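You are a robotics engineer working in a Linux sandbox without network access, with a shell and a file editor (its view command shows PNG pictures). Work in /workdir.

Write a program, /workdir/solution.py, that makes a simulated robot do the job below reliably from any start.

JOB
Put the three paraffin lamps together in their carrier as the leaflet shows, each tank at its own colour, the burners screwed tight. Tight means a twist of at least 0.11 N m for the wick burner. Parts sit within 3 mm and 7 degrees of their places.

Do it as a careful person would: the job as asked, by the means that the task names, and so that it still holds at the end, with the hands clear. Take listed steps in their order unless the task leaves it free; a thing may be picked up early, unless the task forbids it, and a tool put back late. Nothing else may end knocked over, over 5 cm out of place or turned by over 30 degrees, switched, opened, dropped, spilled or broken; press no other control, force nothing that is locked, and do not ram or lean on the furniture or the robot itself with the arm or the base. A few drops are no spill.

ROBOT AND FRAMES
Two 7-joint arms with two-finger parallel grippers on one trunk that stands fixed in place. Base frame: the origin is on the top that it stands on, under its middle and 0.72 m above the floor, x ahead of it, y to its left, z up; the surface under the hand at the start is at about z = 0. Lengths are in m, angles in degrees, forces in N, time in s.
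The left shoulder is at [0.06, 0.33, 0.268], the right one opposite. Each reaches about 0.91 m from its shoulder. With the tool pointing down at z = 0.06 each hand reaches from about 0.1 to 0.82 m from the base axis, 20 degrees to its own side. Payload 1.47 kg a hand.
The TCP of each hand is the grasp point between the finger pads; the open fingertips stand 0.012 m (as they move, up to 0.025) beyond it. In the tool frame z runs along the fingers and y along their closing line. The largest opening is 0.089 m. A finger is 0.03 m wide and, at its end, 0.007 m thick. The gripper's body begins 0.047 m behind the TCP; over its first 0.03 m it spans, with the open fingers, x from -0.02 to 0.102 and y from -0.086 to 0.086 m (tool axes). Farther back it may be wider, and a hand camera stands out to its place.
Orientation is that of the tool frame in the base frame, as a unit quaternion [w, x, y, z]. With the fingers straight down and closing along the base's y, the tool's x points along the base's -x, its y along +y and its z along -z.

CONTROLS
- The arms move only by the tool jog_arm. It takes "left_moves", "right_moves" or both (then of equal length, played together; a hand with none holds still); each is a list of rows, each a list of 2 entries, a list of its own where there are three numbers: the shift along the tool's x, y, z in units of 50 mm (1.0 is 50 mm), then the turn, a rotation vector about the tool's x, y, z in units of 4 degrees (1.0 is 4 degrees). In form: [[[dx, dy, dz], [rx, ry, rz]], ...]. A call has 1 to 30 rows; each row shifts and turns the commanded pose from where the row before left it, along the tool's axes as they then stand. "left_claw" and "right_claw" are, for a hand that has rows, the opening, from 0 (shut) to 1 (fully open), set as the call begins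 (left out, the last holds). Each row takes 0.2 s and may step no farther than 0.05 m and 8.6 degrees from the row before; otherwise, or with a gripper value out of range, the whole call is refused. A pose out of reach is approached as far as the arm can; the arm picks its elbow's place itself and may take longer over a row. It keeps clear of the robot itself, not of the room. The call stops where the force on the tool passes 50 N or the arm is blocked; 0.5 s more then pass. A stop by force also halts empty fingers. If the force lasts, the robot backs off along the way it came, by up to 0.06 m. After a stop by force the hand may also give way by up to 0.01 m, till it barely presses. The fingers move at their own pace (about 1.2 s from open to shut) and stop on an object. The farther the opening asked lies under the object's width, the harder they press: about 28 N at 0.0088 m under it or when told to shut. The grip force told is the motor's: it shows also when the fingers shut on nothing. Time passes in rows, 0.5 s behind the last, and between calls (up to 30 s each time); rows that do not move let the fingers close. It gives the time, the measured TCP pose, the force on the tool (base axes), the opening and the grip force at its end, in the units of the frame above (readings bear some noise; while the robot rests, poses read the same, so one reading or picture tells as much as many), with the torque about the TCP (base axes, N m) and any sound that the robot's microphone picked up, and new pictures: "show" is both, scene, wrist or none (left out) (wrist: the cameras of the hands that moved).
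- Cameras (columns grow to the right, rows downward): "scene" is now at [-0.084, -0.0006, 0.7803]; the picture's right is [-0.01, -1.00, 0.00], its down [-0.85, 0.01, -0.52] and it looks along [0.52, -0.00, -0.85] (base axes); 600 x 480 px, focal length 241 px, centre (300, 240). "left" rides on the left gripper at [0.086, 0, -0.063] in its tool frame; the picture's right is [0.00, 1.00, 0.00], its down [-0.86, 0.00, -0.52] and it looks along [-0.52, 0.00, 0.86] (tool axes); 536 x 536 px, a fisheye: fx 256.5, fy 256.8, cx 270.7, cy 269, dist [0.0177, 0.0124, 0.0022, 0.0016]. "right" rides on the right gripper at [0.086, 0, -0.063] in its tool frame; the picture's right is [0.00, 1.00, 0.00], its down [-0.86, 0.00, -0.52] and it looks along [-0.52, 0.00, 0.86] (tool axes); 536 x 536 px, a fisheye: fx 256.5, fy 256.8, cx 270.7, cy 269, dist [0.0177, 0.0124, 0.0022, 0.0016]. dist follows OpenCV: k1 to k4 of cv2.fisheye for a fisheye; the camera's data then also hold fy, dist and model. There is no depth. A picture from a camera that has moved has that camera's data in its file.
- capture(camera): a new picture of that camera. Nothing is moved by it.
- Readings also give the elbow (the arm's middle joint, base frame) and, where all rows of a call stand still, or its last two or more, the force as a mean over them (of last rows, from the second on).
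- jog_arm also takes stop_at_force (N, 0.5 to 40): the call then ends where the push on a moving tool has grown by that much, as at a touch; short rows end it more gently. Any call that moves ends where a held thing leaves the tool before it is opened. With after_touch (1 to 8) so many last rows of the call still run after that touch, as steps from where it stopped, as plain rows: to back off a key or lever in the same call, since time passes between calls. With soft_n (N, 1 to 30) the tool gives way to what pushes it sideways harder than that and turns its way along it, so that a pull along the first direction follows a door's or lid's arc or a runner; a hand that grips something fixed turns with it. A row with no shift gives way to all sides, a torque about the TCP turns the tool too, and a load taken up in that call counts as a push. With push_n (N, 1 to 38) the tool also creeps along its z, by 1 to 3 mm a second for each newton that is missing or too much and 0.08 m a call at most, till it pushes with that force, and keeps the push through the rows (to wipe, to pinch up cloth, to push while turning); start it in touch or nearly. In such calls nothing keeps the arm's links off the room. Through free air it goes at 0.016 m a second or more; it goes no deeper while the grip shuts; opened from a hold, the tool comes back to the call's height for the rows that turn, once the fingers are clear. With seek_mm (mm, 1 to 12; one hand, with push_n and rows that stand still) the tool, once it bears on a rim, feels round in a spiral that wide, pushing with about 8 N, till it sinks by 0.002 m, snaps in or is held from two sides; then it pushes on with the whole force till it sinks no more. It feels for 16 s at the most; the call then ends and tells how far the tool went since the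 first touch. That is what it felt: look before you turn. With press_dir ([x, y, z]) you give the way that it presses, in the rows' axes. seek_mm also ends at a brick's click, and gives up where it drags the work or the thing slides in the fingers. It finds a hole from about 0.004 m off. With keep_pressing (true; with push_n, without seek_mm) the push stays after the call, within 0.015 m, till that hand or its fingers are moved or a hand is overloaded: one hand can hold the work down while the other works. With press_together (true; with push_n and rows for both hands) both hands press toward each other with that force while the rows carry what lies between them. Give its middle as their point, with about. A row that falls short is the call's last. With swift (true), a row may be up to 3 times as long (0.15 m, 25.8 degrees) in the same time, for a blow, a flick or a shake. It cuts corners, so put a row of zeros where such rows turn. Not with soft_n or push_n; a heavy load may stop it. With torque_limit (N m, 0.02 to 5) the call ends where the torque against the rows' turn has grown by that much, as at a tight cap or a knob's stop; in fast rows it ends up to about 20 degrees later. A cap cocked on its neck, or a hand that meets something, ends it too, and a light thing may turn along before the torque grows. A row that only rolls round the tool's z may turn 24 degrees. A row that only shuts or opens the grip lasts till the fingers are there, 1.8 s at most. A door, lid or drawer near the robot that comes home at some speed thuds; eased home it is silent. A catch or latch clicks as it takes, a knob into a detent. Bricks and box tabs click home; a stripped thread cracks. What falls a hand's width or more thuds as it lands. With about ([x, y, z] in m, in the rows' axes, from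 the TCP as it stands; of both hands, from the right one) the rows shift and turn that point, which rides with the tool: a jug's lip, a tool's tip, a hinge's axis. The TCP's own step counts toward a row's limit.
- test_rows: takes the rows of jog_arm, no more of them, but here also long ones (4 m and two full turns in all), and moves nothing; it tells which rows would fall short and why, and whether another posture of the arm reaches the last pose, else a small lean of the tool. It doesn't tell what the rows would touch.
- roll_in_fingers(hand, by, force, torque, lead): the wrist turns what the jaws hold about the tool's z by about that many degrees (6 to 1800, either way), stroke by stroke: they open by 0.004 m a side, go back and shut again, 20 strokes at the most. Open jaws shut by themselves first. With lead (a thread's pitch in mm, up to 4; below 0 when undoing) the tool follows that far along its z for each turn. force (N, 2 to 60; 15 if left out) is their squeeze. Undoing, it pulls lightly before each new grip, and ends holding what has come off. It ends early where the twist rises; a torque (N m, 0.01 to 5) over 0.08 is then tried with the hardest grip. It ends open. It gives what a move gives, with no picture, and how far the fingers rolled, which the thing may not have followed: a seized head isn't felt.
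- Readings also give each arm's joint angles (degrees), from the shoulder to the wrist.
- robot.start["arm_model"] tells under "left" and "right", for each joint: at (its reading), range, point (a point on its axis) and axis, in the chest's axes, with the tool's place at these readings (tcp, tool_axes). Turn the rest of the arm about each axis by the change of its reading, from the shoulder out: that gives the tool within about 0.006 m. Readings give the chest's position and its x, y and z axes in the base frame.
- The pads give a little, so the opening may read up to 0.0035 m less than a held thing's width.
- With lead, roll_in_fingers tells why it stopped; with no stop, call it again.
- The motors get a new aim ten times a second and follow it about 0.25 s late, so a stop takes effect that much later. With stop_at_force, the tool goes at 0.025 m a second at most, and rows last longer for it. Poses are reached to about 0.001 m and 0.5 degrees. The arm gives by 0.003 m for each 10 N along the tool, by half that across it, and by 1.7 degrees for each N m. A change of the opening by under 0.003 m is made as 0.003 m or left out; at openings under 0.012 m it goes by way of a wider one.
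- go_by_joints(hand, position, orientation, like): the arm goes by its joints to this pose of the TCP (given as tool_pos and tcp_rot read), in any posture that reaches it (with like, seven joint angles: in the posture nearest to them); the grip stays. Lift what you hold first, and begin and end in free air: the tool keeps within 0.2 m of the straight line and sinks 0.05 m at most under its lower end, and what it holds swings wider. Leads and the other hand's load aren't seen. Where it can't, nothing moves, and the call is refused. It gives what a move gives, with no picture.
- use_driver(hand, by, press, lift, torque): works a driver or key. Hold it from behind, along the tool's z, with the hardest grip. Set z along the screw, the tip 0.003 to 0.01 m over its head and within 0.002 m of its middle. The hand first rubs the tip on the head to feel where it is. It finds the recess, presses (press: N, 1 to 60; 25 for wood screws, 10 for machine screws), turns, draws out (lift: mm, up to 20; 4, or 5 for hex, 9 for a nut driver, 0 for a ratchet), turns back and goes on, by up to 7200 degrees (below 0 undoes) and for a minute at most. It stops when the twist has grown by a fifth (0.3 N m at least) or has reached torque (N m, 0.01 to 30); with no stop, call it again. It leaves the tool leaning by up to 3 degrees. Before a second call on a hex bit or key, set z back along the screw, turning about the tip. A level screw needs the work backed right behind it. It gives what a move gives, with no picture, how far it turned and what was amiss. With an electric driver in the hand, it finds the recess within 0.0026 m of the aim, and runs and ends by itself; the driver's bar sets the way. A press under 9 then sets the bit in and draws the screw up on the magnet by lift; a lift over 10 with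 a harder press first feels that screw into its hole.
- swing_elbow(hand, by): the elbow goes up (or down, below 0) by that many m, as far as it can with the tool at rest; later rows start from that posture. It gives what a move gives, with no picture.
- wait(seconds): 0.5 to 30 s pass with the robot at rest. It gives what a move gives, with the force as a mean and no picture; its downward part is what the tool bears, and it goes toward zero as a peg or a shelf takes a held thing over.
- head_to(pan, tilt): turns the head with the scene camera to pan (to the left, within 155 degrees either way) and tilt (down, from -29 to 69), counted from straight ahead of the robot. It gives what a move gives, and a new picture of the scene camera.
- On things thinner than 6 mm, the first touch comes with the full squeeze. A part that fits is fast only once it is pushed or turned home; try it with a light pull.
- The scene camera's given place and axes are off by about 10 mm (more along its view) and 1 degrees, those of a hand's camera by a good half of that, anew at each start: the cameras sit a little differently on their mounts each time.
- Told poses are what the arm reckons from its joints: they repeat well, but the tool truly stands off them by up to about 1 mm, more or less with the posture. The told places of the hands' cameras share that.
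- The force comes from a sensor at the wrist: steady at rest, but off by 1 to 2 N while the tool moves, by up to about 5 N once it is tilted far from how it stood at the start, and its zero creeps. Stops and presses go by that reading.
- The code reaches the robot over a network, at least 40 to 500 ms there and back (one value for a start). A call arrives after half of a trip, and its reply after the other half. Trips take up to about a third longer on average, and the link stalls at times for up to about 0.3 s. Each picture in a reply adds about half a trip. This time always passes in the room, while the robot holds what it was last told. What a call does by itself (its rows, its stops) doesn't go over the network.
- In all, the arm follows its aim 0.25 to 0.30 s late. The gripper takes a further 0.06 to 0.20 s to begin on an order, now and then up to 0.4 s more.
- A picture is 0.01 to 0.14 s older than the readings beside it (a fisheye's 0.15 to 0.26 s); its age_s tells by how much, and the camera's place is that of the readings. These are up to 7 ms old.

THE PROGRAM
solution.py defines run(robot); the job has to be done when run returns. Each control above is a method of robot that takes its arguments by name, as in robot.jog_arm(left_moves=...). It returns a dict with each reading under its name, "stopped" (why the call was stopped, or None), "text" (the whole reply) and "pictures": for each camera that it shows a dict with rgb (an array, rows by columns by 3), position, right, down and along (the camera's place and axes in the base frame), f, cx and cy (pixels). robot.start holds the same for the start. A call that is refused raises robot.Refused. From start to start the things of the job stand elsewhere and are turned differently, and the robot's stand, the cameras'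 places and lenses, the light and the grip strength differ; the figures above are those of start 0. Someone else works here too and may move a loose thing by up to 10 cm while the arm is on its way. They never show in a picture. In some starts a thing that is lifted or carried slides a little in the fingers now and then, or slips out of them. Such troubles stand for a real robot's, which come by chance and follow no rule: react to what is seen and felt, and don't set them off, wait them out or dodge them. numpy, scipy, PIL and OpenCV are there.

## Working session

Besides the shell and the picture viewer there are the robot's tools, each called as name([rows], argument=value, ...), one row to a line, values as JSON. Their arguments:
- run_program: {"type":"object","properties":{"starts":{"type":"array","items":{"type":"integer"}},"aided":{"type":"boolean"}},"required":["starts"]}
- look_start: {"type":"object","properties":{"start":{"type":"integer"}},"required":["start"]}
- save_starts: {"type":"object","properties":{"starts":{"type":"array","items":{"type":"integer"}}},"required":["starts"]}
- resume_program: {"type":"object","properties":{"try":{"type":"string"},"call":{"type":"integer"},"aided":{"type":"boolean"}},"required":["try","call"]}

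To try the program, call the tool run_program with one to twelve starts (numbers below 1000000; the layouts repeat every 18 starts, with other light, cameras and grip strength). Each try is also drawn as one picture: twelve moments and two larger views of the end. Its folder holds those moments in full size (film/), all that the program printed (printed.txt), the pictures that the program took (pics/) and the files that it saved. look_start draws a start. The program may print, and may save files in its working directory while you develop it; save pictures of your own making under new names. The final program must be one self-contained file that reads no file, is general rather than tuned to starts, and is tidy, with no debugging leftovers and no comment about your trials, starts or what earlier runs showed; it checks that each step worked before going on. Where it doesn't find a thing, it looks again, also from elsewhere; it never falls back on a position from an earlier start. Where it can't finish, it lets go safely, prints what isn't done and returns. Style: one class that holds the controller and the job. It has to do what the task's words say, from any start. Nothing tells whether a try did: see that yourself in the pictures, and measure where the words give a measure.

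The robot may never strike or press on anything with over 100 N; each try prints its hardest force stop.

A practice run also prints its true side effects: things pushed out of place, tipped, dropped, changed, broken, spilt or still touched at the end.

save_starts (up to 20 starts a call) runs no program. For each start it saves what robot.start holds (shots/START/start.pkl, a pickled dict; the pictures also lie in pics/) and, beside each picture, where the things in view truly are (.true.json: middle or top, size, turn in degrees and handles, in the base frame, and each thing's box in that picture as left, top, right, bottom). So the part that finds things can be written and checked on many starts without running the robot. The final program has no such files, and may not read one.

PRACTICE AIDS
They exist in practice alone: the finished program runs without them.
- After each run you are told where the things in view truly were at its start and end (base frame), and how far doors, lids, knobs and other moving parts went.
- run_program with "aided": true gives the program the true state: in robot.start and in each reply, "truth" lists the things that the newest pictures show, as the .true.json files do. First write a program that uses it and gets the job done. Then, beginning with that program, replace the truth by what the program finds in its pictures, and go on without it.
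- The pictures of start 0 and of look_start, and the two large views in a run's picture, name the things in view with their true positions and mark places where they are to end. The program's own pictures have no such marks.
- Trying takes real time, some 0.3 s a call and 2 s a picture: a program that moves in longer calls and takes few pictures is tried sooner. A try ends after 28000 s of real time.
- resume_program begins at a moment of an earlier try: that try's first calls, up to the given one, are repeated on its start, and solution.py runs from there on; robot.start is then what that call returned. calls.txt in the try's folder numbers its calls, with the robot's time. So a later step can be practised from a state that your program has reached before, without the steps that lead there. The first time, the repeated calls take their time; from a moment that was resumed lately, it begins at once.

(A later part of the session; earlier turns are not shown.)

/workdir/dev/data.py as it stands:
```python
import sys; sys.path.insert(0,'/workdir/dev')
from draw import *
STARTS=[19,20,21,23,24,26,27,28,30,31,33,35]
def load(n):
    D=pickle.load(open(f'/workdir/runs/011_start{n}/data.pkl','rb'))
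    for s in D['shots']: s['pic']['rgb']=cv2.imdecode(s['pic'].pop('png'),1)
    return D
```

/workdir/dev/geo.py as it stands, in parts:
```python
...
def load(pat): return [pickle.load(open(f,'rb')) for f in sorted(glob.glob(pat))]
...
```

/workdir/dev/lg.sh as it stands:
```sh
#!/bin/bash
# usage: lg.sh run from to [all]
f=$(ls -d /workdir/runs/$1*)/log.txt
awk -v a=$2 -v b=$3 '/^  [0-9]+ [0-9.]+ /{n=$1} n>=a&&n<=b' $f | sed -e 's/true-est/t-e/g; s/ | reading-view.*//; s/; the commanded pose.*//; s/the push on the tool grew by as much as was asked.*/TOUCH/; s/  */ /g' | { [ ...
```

```bash
cd /workdir; W=190 dev/lg.sh 020_start116 186 204 all | cut -c1-190; W=190 dev/lg.sh 020_start116 256 290 | cut -c1-190; echo; W=260 dev/lg.sh 020_start125 208 222 all | cut -c1-260
```

```text
 186 653.1 go_b r [0.2724, -0.4645, 0.1703] [-36, -32, 0, 154, 5, 68, -109] w 0.0363 F [-0.6, -0.2, -0.4] 
 187 654.8 go_b r [0.1158, -0.4884, 0.1479] [-74, -48, -12, 167, 4, 76, -143] w 0.0363 F [-0.5, -0.1, -0.9] 
 188 656.0 go_b r [0.116, -0.4886, 0.0874] [-73, -38, -14, 173, 4, 60, -145] w 0.0363 F [-0.9, -0.1, -0.4] 
 189 656.9 jog_ r [0.1159, -0.4886, 0.0875] [-73, -38, -14, 173, 4, 60, -145] w 0.0363 F [-0.8, -0.3, -0.7] {'show': 'wrist'} 
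 190 659.5 go_b r [0.1244, -0.4897, 0.0928] [-69, -35, -9, 170, 3, 62, -67] w 0.0363 F [-0.5, -0.3, -0.6] 
 191 661.9 go_b r [0.1384, -0.4878, 0.0963] [-68, -31, 0, 167, 4, 64, 9] w 0.0363 F [-0.9, -0.7, -0.6] 
 192 662.8 jog_ r [0.1384, -0.4879, 0.0964] [-68, -31, 0, 167, 4, 64, 9] w 0.0363 F [-0.7, -0.3, -0.7] {'show': 'wrist', 'right_claw': 0.415} 
IDENT dome 0.79 t-e [0.7 0.5 0.3] tilt 0/0.0 yaw 67/-90.0
PLAN dome [ 0.133 -0.46 0.012] tilt 0 ('right', 'pitch', -20, 'cost 13.5', True, 'w27') cpu 1.7
 193 668.1 jog_ r [0.1342, -0.4671, 0.0399] [-67, -24, 0, 174, 6, 49, 9] w 0.0363 F [-0.2, -0.5, -0.6] {'stop_at_force': 8} 
 194 669.6 jog_ r [0.1342, -0.4671, 0.0399] [-67, -24, 0, 174, 6, 49, 9] w 0.0265 F [-0.5, -0.7, 0.1] {'right_claw': 0.0} 
GRASP True 0.0265 [0.1 -0.0 -0.3]<-0.0 -0.2 -0.0> t-e [-0.6 -0.3 -0.1] tilt 0/0.2 yaw 66/-90.1
 195 671.3 jog_ r [0.1336, -0.4668, 0.1578] [-67, -46, -1, 164, 4, 81, 12] w 0.0265 F [-0.8, -0.4, -0.7] 
 196 673.6 go_b r [0.3133, -0.3514, 0.1768] [-13, -23, 6, 146, 4, 76, 11] w 0.0265 F [-0.5, -0.4, -0.7] 
 197 676.3 go_b r [0.2625, -0.0322, 0.1522] [36, 0, 17, 128, 5, 71, 11] w 0.0265 F [-0.3, -0.3, -0.5] 
 198 678.0 jog_ r [0.2616, -0.031, 0.1524] [36, 0, 17, 128, 5, 71, 12] w 0.0265 F [-0.5, -0.6, -0.5] {'show': 'wrist', 'right_claw': 0.0} 
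BASE green tank True [-1.1 0.4 0.0]<0.0 0.0 0.2> like 0.42 t-e [0.9 0.9 0.0] tilt 0/0.1 yaw -89/-90.0
HELD dome prior: t-e [0.4 -0.5 -0.1] tilt 0/0.3 yaw -174/29.8 | moved [-0.7 0.0 -0.0] foot [-0.7 0.0 -0.0] like 0.49 swung 0.0
 199 679.2 jog_ r [0.2607, -0.0307, 0.1397] [36, 2, 18, 129, 4, 69, 11] w 0.0265 F [-0.3, -0.3, -0.7] 
 200 685.1 jog_ r [0.2653, -0.0269, 0.1186] [36, 4, 18, 130, 4, 65, 11] w 0.0 F [3.0, 2.0, 12.6] {'stop_at_force': 4} stopped in row 25 (right hand): the force on the tool changed by as much
LOWER dome gap 8.1 off [4.4 4.2] t-e [-5.1 -4.2 -7.6] tilt 0/1.0 yaw -168/30.1
** rim 200 dome 8
 201 686.1 jog_ r [0.2609, -0.0304, 0.1401] [36, 1, 18, 130, 5, 69, 11] w 0.0 F [0.4, -0.2, -0.3] stopped in row 2 (right hand): the held thing left the tool
** STOPPED 201 jog_arm stopped in row 2 (right hand): the held thing left the tool; the comma
 202 687.1 jog_ r [0.2612, -0.0305, 0.1397] [36, 1, 18, 129, 5, 69, 11] w 0.0 F [-0.2, -0.5, -0.5] {'show': 'wrist', 'right_claw': 0.0} 
** LOST 202 dome
 203 689.1 jog_ r [0.2612, -0.0305, 0.1397] [36, 1, 18, 129, 5, 69, 11] w 0.0596 F [-0.2, -0.6, -0.6] {'right_claw': 0.674} 
** SEARCH 203 {'dome': 1}
 204 690.6 go_b r [0.2522, -0.035, 0.2199] [36, -24, 18, 140, 8, 62, 20] w 0.0596 F [-0.8, -0.1, -0.5] 
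** -> 258 {'dome': 1}
INSTALL green dome 809.6
PLAN dome [ 0.2 -0.548 0.013] tilt 0 ('right', 'pitch', 0, 'cost 7.7', True, 'w27') cpu 0.6
IDENT dome 0.84 t-e [0.3 -0.0 0.2] tilt 0/0.0 yaw -79/-90.0
PLAN dome [ 0.2 -0.548 0.012] tilt 0 ('right', 'pitch', 0, 'cost 5.9', True, 'w27') cpu 0.4
GRASP True 0.0269 [-0.1 0.0 -0.2]<-0.0 0.1 -0.0> t-e [0.3 -0.2 -0.2] tilt 0/0.0 yaw -79/-89.7
BASE green tank True [0.5 -0.3 0.0]<0.0 0.0 -0.2> like 0.29 t-e [-0.5 0.2 0.0] tilt 0/0.1 yaw -90/-90.2
HELD dome prior: t-e [1.5 0.2 0.2] tilt 0/0.2 yaw 21/9.9 | moved [0.0 0.0 -0.2] foot [0.0 0.0 -0.2] like 0.43 swung 0.0
LOWER dome gap 22.7 off [-0.1 1.3] t-e [0.4 0.4 -0.2] tilt 2/0.2 yaw 21/9.9
** rim 277 dome 23
BASE green tank True [-0.1 0.5 -0.0]<0.0 0.0 -0.1> like 0.33 t-e [-0.4 -0.3 0.0] tilt 0/0.1 yaw -90/-90.3
HELD dome prior: t-e [0.5 0.1 0.3] tilt 2/0.2 yaw 21/10.0 | moved [0.1 0.0 0.2] foot [0.1 0.0 0.2] like 0.39 swung 0.0
LOWER dome gap 22.2 off [0.1 1.0] t-e [-0.4 0.7 0.3] tilt 2/0.2 yaw 21/9.4
** rim 281 dome 22
BASE green tank True [-0.3 -0.2 0.0]<0.0 0.0 -0.2> like 0.33 t-e [-0.1 -0.1 0.0] tilt 0/0.1 yaw -90/-90.4
HELD dome prior: t-e [1.4 0.8 -0.1] tilt 2/0.3 yaw 21/9.5 | moved [-0.0 0.0 0.0] foot [-0.0 0.0 0.0] like 0.38 swung 0.0
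LOWER dome gap 22.3 off [0.5 0.8] t-e [-0.1 0.1 0.2] tilt 5/0.2 yaw 21/9.5
** rim 285 dome 22
BASE green tank True [0.2 0.2 -0.0]<0.0 0.0 -0.2> like 0.35 t-e [-0.3 -0.2 0.0] tilt 0/0.1 yaw -90/-90.6
HELD dome prior: t-e [0.8 -0.1 0.2] tilt 5/0.3 yaw 21/9.5 | moved [-0.1 0.0 0.2] foot [-0.1 0.0 0.2] like 0.31 swung 0.0
LOWER dome gap 22.1 off [0.8 1.0] t-e [-0.4 0.0 -0.6] tilt 4/0.3 yaw 20/9.3
** rim 289 dome 22

 208 711.9 jog_ r [0.3066, -0.0342, 0.1668] [38, -12, 12, 140, 4, 51, 147] w 0.0367 F [-0.6, 0.3, -0.4] 
 209 713.0 jog_ r [0.3066, -0.0343, 0.1668] [38, -12, 12, 140, 4, 52, 147] w 0.0367 F [-0.8, -0.1, -0.3] {'show': 'wrist'} 
CONFIRM green dome True [1.0 0.0 0.0]<0.0 0.0 60.0> like 0.48 t-e [0.8 -0.0 0.5] tilt 0/0.0 yaw 15/-90.0
INSTALL blue dome 713.0
PLAN dome [ 0.178 -0.45 0.013] tilt 0 ('right', 'pitch', -20, 'cost 13.0', True, 'w27') cpu 4.8
 210 720.0 go_b r [0.3436, -0.2908, 0.1605] [0, -25, 11, 151, 0, 62, 149] w 0.0367 F [-0.9, 0.2, -0.2] 
 211 721.7 go_b r [0.2109, -0.4498, 0.1481] [-36, -38, 8, 162, -5, 73, 152] w 0.0367 F [-1.1, -0.3, -0.2] 
 212 723.0 go_b r [0.2105, -0.4494, 0.0878] [-37, -28, 10, 167, -6, 59, 155] w 0.0367 F [-1.2, -0.1, 0.0] 
 213 724.1 jog_ r [0.2109, -0.4496, 0.0882] [-37, -28, 10, 167, -6, 59, 155] w 0.0367 F [-1.1, 0.1, -0.2] {'show': 'wrist'} 
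 214 726.8 go_b r [0.1967, -0.4588, 0.0924] [-48, -29, 10, 166, 1, 61, 79] w 0.0367 F [-0.9, 0.1, -0.3] 
 215 729.4 go_b r [0.1884, -0.468, 0.0979] [-62, -28, 13, 164, 10, 64, 2] w 0.0367 F [-0.7, 0.0, -0.4] 
 216 730.4 jog_ r [0.1884, -0.4675, 0.0976] [-62, -29, 13, 165, 10, 64, 2] w 0.0367 F [-0.8, 0.0, -0.2] {'show': 'wrist', 'right_claw': 0.415} 
IDENT dome 0.77 t-e [-1.7 0.3 0.4] tilt 0/0.0 yaw -87/-90.0
PLAN dome [ 0.177 -0.45 0.012] tilt 0 ('right', 'pitch', -20, 'cost 12.4', True, 'w27') cpu 1.7
 217 736.0 jog_ r [0.1807, -0.4571, 0.0399] [-62, -19, 14, 170, 10, 49, 2] w 0.0367 F [-0.8, 0.0, -0.2] {'stop_at_force': 8} 
 218 737.7 jog_ r [0.184, -0.4612, 0.0465] [-62, -20, 13, 169, 10, 50, 2] w 0.0 F [-0.9, 0.2, 4.2] {'right_claw': 0.0} stopped in row 1 (right hand): the force on the tool passed its limit at 50 N (the readings are from after the stop)
** STOPPED 218 jog_arm stopped in row 1 (right hand): the force on the tool passed its limit 
 219 740.0 jog_ r [0.1841, -0.4613, 0.0465] [-62, -20, 13, 169, 10, 50, 2] w 0.0367 F [-1.1, 0.1, -0.3] {'right_claw': 0.415} 
 220 741.5 jog_ r [0.1898, -0.474, 0.0949] [-62, -27, 11, 164, 9, 62, 2] w 0.0367 F [-0.9, 0.1, -0.4] 
GRASP False 0.0367 False False
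** MISSED 220 dome
INSTALL blue dome 741.5
PLAN dome [ 0.177 -0.45 0.012] tilt 0 ('right', 'pitch', -20, 'cost 13.1', True, 'w27') cpu 3.5
 221 746.5 go_b r [0.1765, -0.4646, 0.0944] [-64, -34, 4, 169, 14, 63, 21] w 0.0367 F [-0.6, 0.1, -0.3] 
 222 747.7 jog_ r [0.1765, -0.4646, 0.0943] [-64, -33, 4, 169, 13, 63, 21] w 0.0367 F [-0.8, 0.0, -0.2] {'show': 'wrist'} 
```

```bash
cd /workdir; for d in runs/020_*; do echo -n "$(basename $d) "; grep -h "^SURVEY" $d/log.txt | tr '\n' ' '; grep -A2 "^SURVEY" $d/log.txt | tail -1;  done; W=150 dev/lg.sh 020_start115 0 60 all | grep -v go_b | cut -c1-150; cat dev/calall.py; python - <<'E'
import pickle
f=open('/workdir/runs/020_start115/snaps.pkl','rb'); s=pickle.load(f)
for i in range(22):
    a=pickle.load(f); print(a['call'],a['hand'],[(t['centre'],t['yaw']) for t in a['truth'] if 'carrier' in t['name']],a['stack'][-4:])
E
```

```text
020_start108 SURVEY {} ['[1.1 -0.5 0.8]<0.1 0.4 0.2>', '[0.9 5.7 0.5]<-0.5 -0.1 -0.2>']     carrier [259.6 15.1 0.0]<0.0 0.0 -0.1> 0
020_start110 SURVEY {} ['[0.2 0.6 -6.5]<-0.2 -0.4 0.1>', '[-3.3 -1.7 -6.0]<-0.7 0.3 -0.9>']     carrier [310.3 64.4 -0.0]<0.0 -0.0 -0.3> 0
020_start112 SURVEY {} ['[2.0 4.3 -1.9]<-0.7 -0.1 0.0>', '[2.7 2.4 -0.0]<0.5 0.6 -0.2>']     carrier [259.6 14.4 0.0]<0.0 -0.0 -0.2> 0
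020_start113 SURVEY {} ['[1.1 3.8 12.1]<0.6 0.2 0.5>', '[-2.1 -5.7 -3.3]<-0.1 0.6 -0.0>']     carrier [260.4 114.6 0.0]<0.0 -0.0 -0.1> 0
020_start115 SURVEY {} ['[-0.6 0.2 -7.0]<0.1 -0.4 0.0>', '[-4.1 9.5 -8.0]<-0.4 0.2 0.2>']     carrier [310.2 -85.4 -0.0]<0.0 -0.0 -0.7> 0
020_start116 SURVEY {} ['[1.6 -2.9 11.8]<0.1 0.2 -0.1>', '[2.6 5.8 -6.8]<0.3 -0.1 0.3>']     carrier [260.4 -35.1 -0.0]<-0.0 -0.0 0.0> 0
020_start117 SURVEY {} ['[1.2 -3.1 2.9]<0.5 -0.3 -0.2>', '[4.1 -1.1 9.5]<0.3 0.2 -0.1>']     carrier [310.4 -35.5 0.0]<0.0 -0.0 -0.1> 0
020_start119 SURVEY {} ['[1.5 -3.0 -9.2]<0.7 0.5 0.1>', '[1.4 -0.3 -4.3]<-0.5 -0.2 -0.2>']     carrier [315.1 -37.9 -0.0]<0.0 -0.0 -0.3> 0
020_start122 SURVEY {} ['[-0.3 0.3 -10.6]<0.0 0.2 -0.4>', '[-0.3 1.2 0.5]<-0.3 -0.0 -0.2>']     carrier [310.8 -35.2 -0.0]<0.0 -0.0 -0.2> 0
020_start123 SURVEY {} ['[-0.1 0.4 -18.6]<0.4 -0.0 0.1>', '[-7.7 -8.1 -4.8]<-0.6 0.1 0.1>']     carrier [259.8 -185.4 -0.0]<0.0 -0.0 -0.1> 0
020_start124 SURVEY {} ['[4.2 0.7 4.7]<-0.8 0.1 0.1>', '[0.2 -2.3 -17.2]<0.4 0.3 0.4>']     carrier [310.5 15.1 0.0]<0.0 -0.0 0.0> 0
020_start125 SURVEY {} ['[-4.1 1.9 -8.0]<-0.3 -0.2 -0.6>', '[-2.3 -2.2 -1.8]<0.4 0.1 -0.4>']     carrier [310.0 -34.8 -0.0]<0.0 -0.0 -0.3> 0
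 5 12.4 jog_ r [0.3376, -0.3792, 0.2899] [-34, -42, 18, 140, 12, 80, -83] w 0.0888 F [0.0, 0.2, 0.1] {'show': 'wrist'} 
 8 16.7 jog_ r [0.5676, -0.4585, 0.2897] [-39, 10, 27, 96, -5, 75, -161] w 0.0888 F [0.2, -0.1, 0.3] {'show': 'wrist'} 
 11 23.7 jog_ r [0.4179, -0.4091, 0.2898] [-38, -24, 22, 128, 9, 74, 39] w 0.0888 F [-0.1, 0.3, 0.0] {'show': 'wrist'} 
 13 26.6 jog_ r [0.298, -0.4999, 0.2898] [-42, -37, 5, 139, 3, 78, -9] w 0.0888 F [0.1, 0.0, 0.0] {'show': 'wrist'} 
 16 32.1 jog_ r [0.3669, -0.1132, 0.2811] [25, -12, 3, 120, 12, 83, -135] w 0.0888 F [0.2, 0.1, 0.0] {'show': 'wrist'} 
 18 34.7 jog_ r [0.2939, -0.0795, 0.1579] [42, -19, 5, 149, 2, 51, -135] w 0.0888 F [0.3, 0.1, -0.1] {'show': 'wrist'} 
 21 42.5 jog_ r [0.2742, -0.0797, 0.1377] [43, -20, 7, 153, 3, 47, 117] w 0.0888 F [0.2, 0.0, -0.1] {'show': 'wrist'} 
 23 45.2 jog_ r [0.239, -0.0594, 0.1382] [44, -22, 12, 154, 6, 48, 82] w 0.0888 F [0.1, 0.1, 0.1] {'show': 'wrist'} 
 25 49.2 jog_ r [0.274, -0.0799, 0.1381] [43, -20, 6, 153, 3, 47, -23] w 0.0888 F [0.1, 0.1, 0.0] {'show': 'wrist'} 
 30 57.5 jog_ l [0.3305, 0.2153, 0.2897] [43, -38, -22, 138, -2, 79, -94] w 0.0888 F [-0.3, 0.0, 0.3] {'show': 'wrist'} 
 32 60.7 jog_ l [0.5606, 0.2953, 0.2902] [33, 5, -31, 101, 3, 74, -148] w 0.0888 F [-0.4, 0.0, 0.2] {'show': 'wrist'} 
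 35 68.1 jog_ l [0.4103, 0.2449, 0.2898] [37, -25, -20, 129, -8, 74, 81] w 0.0888 F [-0.1, 0.2, 0.3] {'show': 'wrist'} 
 37 70.8 jog_ l [0.2902, 0.3355, 0.2902] [32, -56, -21, 146, -17, 88, 50] w 0.0888 F [0.0, 0.0, 0.5] {'show': 'wrist'} 
 40 77.0 jog_ l [0.3604, -0.0509, 0.2808] [43, 6, 2, 101, 14, 80, -118] w 0.0888 F [0.0, 0.1, 0.1] {'show': 'wrist'} 
 42 79.5 jog_ l [0.2872, -0.0847, 0.1581] [52, 5, 10, 123, -1, 52, -118] w 0.0888 F [0.2, 0.1, 0.3] {'show': 'wrist'} 
 44 82.9 jog_ l [0.2672, -0.0843, 0.1379] [55, 5, 9, 126, -1, 48, -45] w 0.0888 F [0.0, 0.1, 0.2] {'show': 'wrist'} 
 46 86.4 jog_ l [0.2328, -0.0643, 0.1383] [56, 0, 10, 133, 0, 47, 36] w 0.0888 F [-0.1, 0.0, 0.5] {'show': 'wrist'} 
 48 90.3 jog_ l [0.2669, -0.0845, 0.1379] [56, 5, 8, 126, -1, 48, 134] w 0.0888 F [-0.2, 0.1, 0.3] {'show': 'wrist'} 
SURVEY {} ['[-0.6 0.2 -7.0]<0.1 -0.4 0.0>', '[-4.1 9.5 -8.0]<-0.4 0.2 0.2>']
 room [310.2 -85.4 -0.0]<0.0 -0.0 -0.7> 0
 carrier [310.2 -85.4 -0.0]<0.0 -0.0 -0.7> 0
 leaflet [439.1 -85.2 0.0]<0.1 0.2 0.0> 0
 rack [350.9 197.0 -0.0]<0.0 -0.0 -0.9> 0
 rail [350.4 -487.6 -0.0]<-0.0 -0.0 -0.0> 0
 reflector [262.4 -487.6 8.0]<-0.0 -0.0 -0.0> 0
 reflector [350.4 -487.6 8.0]<-0.0 -0.0 -0.0> 0
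 reflector [438.4 -487.7 8.0]<-0.0 -0.0 -0.0> 0
 red tank [386.7 426.0 1.4]<5.1 -1.5 69.4> 0.8
 green tank [493.3 353.7 7.7]<-12.3 -3.8 -126.1> 0.77
 blue tank [284.9 345.0 8.4]<0.0 0.0 -80.7> 0.83
 burner [350.6 195.7 10.7]<0.0 0.0 0.0> 0.71
 burner [262.6 197.0 9.2]<0.0 -0.0 -0.0> 0.63
 burner [479.7 142.6 2.8]<88.6 -4.5 150.8> 0.62
 dome [357.0 -582.4 0.5]<-0.0 -0.0 -0.0> 0.87
 dome [437.0 -400.2 7.5]<-0.0 -0.0 -0.0> 0.77
 dome [394.9 -284.6 -0.4]<-0.0 0.0 -0.0> 0.76
 chimney [627.3 -536.8 1.2]<0.0 -0.0 -0.0> 0.9
 chimney [349.9 -403.3 7.8]<-0.0 -0.0 0.0> 0.85
 chimney [146.4 -593.4 -0.3]<-0.0 0.0 0.0> 0.81
INSTALL blue blue tank 90.3
PLAN blue tank [0.285 0.345 0.03 ] tilt 0 ('left', 'pitch', 0, 'cost 7.0', True, 'w64') cpu 0.2
 51 125.9 jog_ l [0.2944, 0.3405, 0.1251] [-4, -43, 1, 170, 1, 53, 147] w 0.0888 F [0.3, 0.1, 0.4] {'show': 'wrist'} 
 54 131.1 jog_ l [0.2853, 0.3401, 0.1092] [49, -68, -57, 169, -54, 74, 48] w 0.0739 F [-0.1, -0.2, 0.1] {'show': 'wrist', 'left_claw': 0.833} 
IDENT blue tank 0.74 t-e [-0.7 -0.7 1.2] tilt 0/0.0 yaw -170/-170.6
PLAN blue tank [0.284 0.342 0.029] tilt 0 ('left', 'pitch', 0, 'cost 7.0', True, 'w64') cpu 0.2
 55 136.0 jog_ l [0.2848, 0.3368, 0.0481] [52, -59, -73, 172, -69, 61, 53] w 0.0739 F [0.1, -0.5, 0.2] {'stop_at_force': 8} 
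 56 138.0 jog_ l [0.2847, 0.3368, 0.0479] [52, -59, -73, 172, -69, 61, 53] w 0.0643 F [-0.7, -0.4, 0.9] {'left_claw': 0.0} 
GRASP True 0.0643 [0.0 0.0 0.1]<-0.0 -0.2 -0.0> t-e [-0.8 0.4 -1.2] tilt 0/0.0 yaw -170/-170.4
 57 139.3 jog_ l [0.2857, 0.3371, 0.098] [49, -66, -59, 170, -56, 72, 50] w 0.0643 F [-0.2, -0.2, -1.4] 
from data import *
from geo import Cam
from m2 import strip_pts, edges
from scipy.optimize import least_squares
out={}
for n in STARTS:
    D=load(n)
    car=[t for s in D['shots'] for t in s['truth'] or [] if t['name']=='lamp carrier'][0]['centre']
    for h in('left','right'):
        S=[s for s in D['shots'] if s['hand']==h and s['tag'][:3] in('cal','sur','sta')]; cams=[Cam(s['pic']) for s in S]
        G=np.array([car[0],car[1],0,0.0285,0.096,0.029,0.0372,0.0484]);x=np.r_[np.zeros(6),G[:4]]
        for reach in(14,10,6,4,2,2):
            P,N=strip_pts(np.r_[x[6:],G[4:]]);E=[edges(c.set(x[:6]),P,N,reach) for c in cams]
            W=[1.0*(s['tag'][:3]=='cal' or reach<5) for s in S]
            def fun(x,sep=False):
                P,N=strip_pts(np.r_[x[6:],G[4:]]);r=[w*(((c.set(x[:6]).proj(P)-e[0])*e[1]).sum(1))[e[2]] for c,e,w in zip(cams,E,W)]
                return r if sep else np.concatenate(r+[np.full(400,(x[9]-G[3])/0.002),np.full(400,x[8]/0.002*(reach>5))])
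            r=least_squares(fun,x,loss='cauchy',f_scale=max(0.5,reach/4),x_scale=1e-3); x=r.x
        print(n,h[0],(x[:6]*1e3).round(1),((x[6:]-G[:4])*1e3).round(2),[round(float(np.median(np.abs(r))),2) if len(r)>20 else '-' for r in fun(x,True)])
        out[n,h]=x
        if n in(20,33):
          for c,e,s in zip(cams,E,S):
            def f2(d):
                g=np.r_[x[6:],G[4:]];g[:3]+=d;return (((c.proj(strip_pts(g)[0])-e[0])*e[1]).sum(1))[e[2]]
            if e[2].sum()>20: r=least_squares(f2,np.zeros(3),loss='cauchy',f_scale=0.5,x_scale=1e-3);print('   ',s['tag'],(r.x*1e3).round(2),np.median(np.abs(r.fun)).round(2))
pickle.dump(out,open('cal.pkl','wb'))
5 right [([0.31, -0.085, 0.026], -90.0)] ['overlook', 'look_from', 'look', 'set_opening']
8 right [([0.31, -0.085, 0.026], -90.0)] ['overlook', 'look_from', 'look', 'set_opening']
11 right [([0.31, -0.085, 0.026], -90.0)] ['overlook', 'look_from', 'look', 'set_opening']
13 right [([0.31, -0.085, 0.026], -90.0)] ['overlook', 'look_from', 'look', 'set_opening']
16 right [([0.31, -0.085, 0.026], -90.0)] ['survey', 'look_from', 'look', 'set_opening']
18 right [([0.31, -0.085, 0.026], -90.0)] ['calibrate', 'look_from', 'look', 'set_opening']
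21 right [([0.31, -0.085, 0.026], -90.0)] ['calibrate', 'look_from', 'look', 'set_opening']
23 right [([0.31, -0.085, 0.026], -90.0)] ['calibrate', 'look_from', 'look', 'set_opening']
25 right [([0.31, -0.085, 0.026], -90.0)] ['calibrate', 'look_from', 'look', 'set_opening']
30 left [([0.31, -0.085, 0.026], -90.0)] ['overlook', 'look_from', 'look', 'set_opening']
32 left [([0.31, -0.085, 0.026], -90.0)] ['overlook', 'look_from', 'look', 'set_opening']
35 left [([0.31, -0.085, 0.026], -90.0)] ['overlook', 'look_from', 'look', 'set_opening']
37 left [([0.31, -0.085, 0.026], -90.0)] ['overlook', 'look_from', 'look', 'set_opening']
40 left [([0.31, -0.085, 0.026], -90.0)] ['survey', 'look_from', 'look', 'set_opening']
42 left [([0.31, -0.085, 0.026], -90.0)] ['calibrate', 'look_from', 'look', 'set_opening']
44 left [([0.31, -0.085, 0.026], -90.0)] ['calibrate', 'look_from', 'look', 'set_opening']
46 left [([0.31, -0.085, 0.026], -90.0)] ['calibrate', 'look_from', 'look', 'set_opening']
48 left [([0.31, -0.085, 0.026], -90.0)] ['calibrate', 'look_from', 'look', 'set_opening']
51 left [([0.31, -0.085, 0.026], -90.0)] ['look_at', 'look_from', 'look', 'set_opening']
54 left [([0.31, -0.085, 0.026], -90.0)] ['install', 'approach', 'look', 'set_opening']
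61 left [([0.31, -0.085, 0.026], -90.0)] ['install', 'insert', 'look', 'set_opening']
67 left [([0.31, -0.085, 0.026], -90.0)] ['install', 'finish', 'look', 'set_opening']
```

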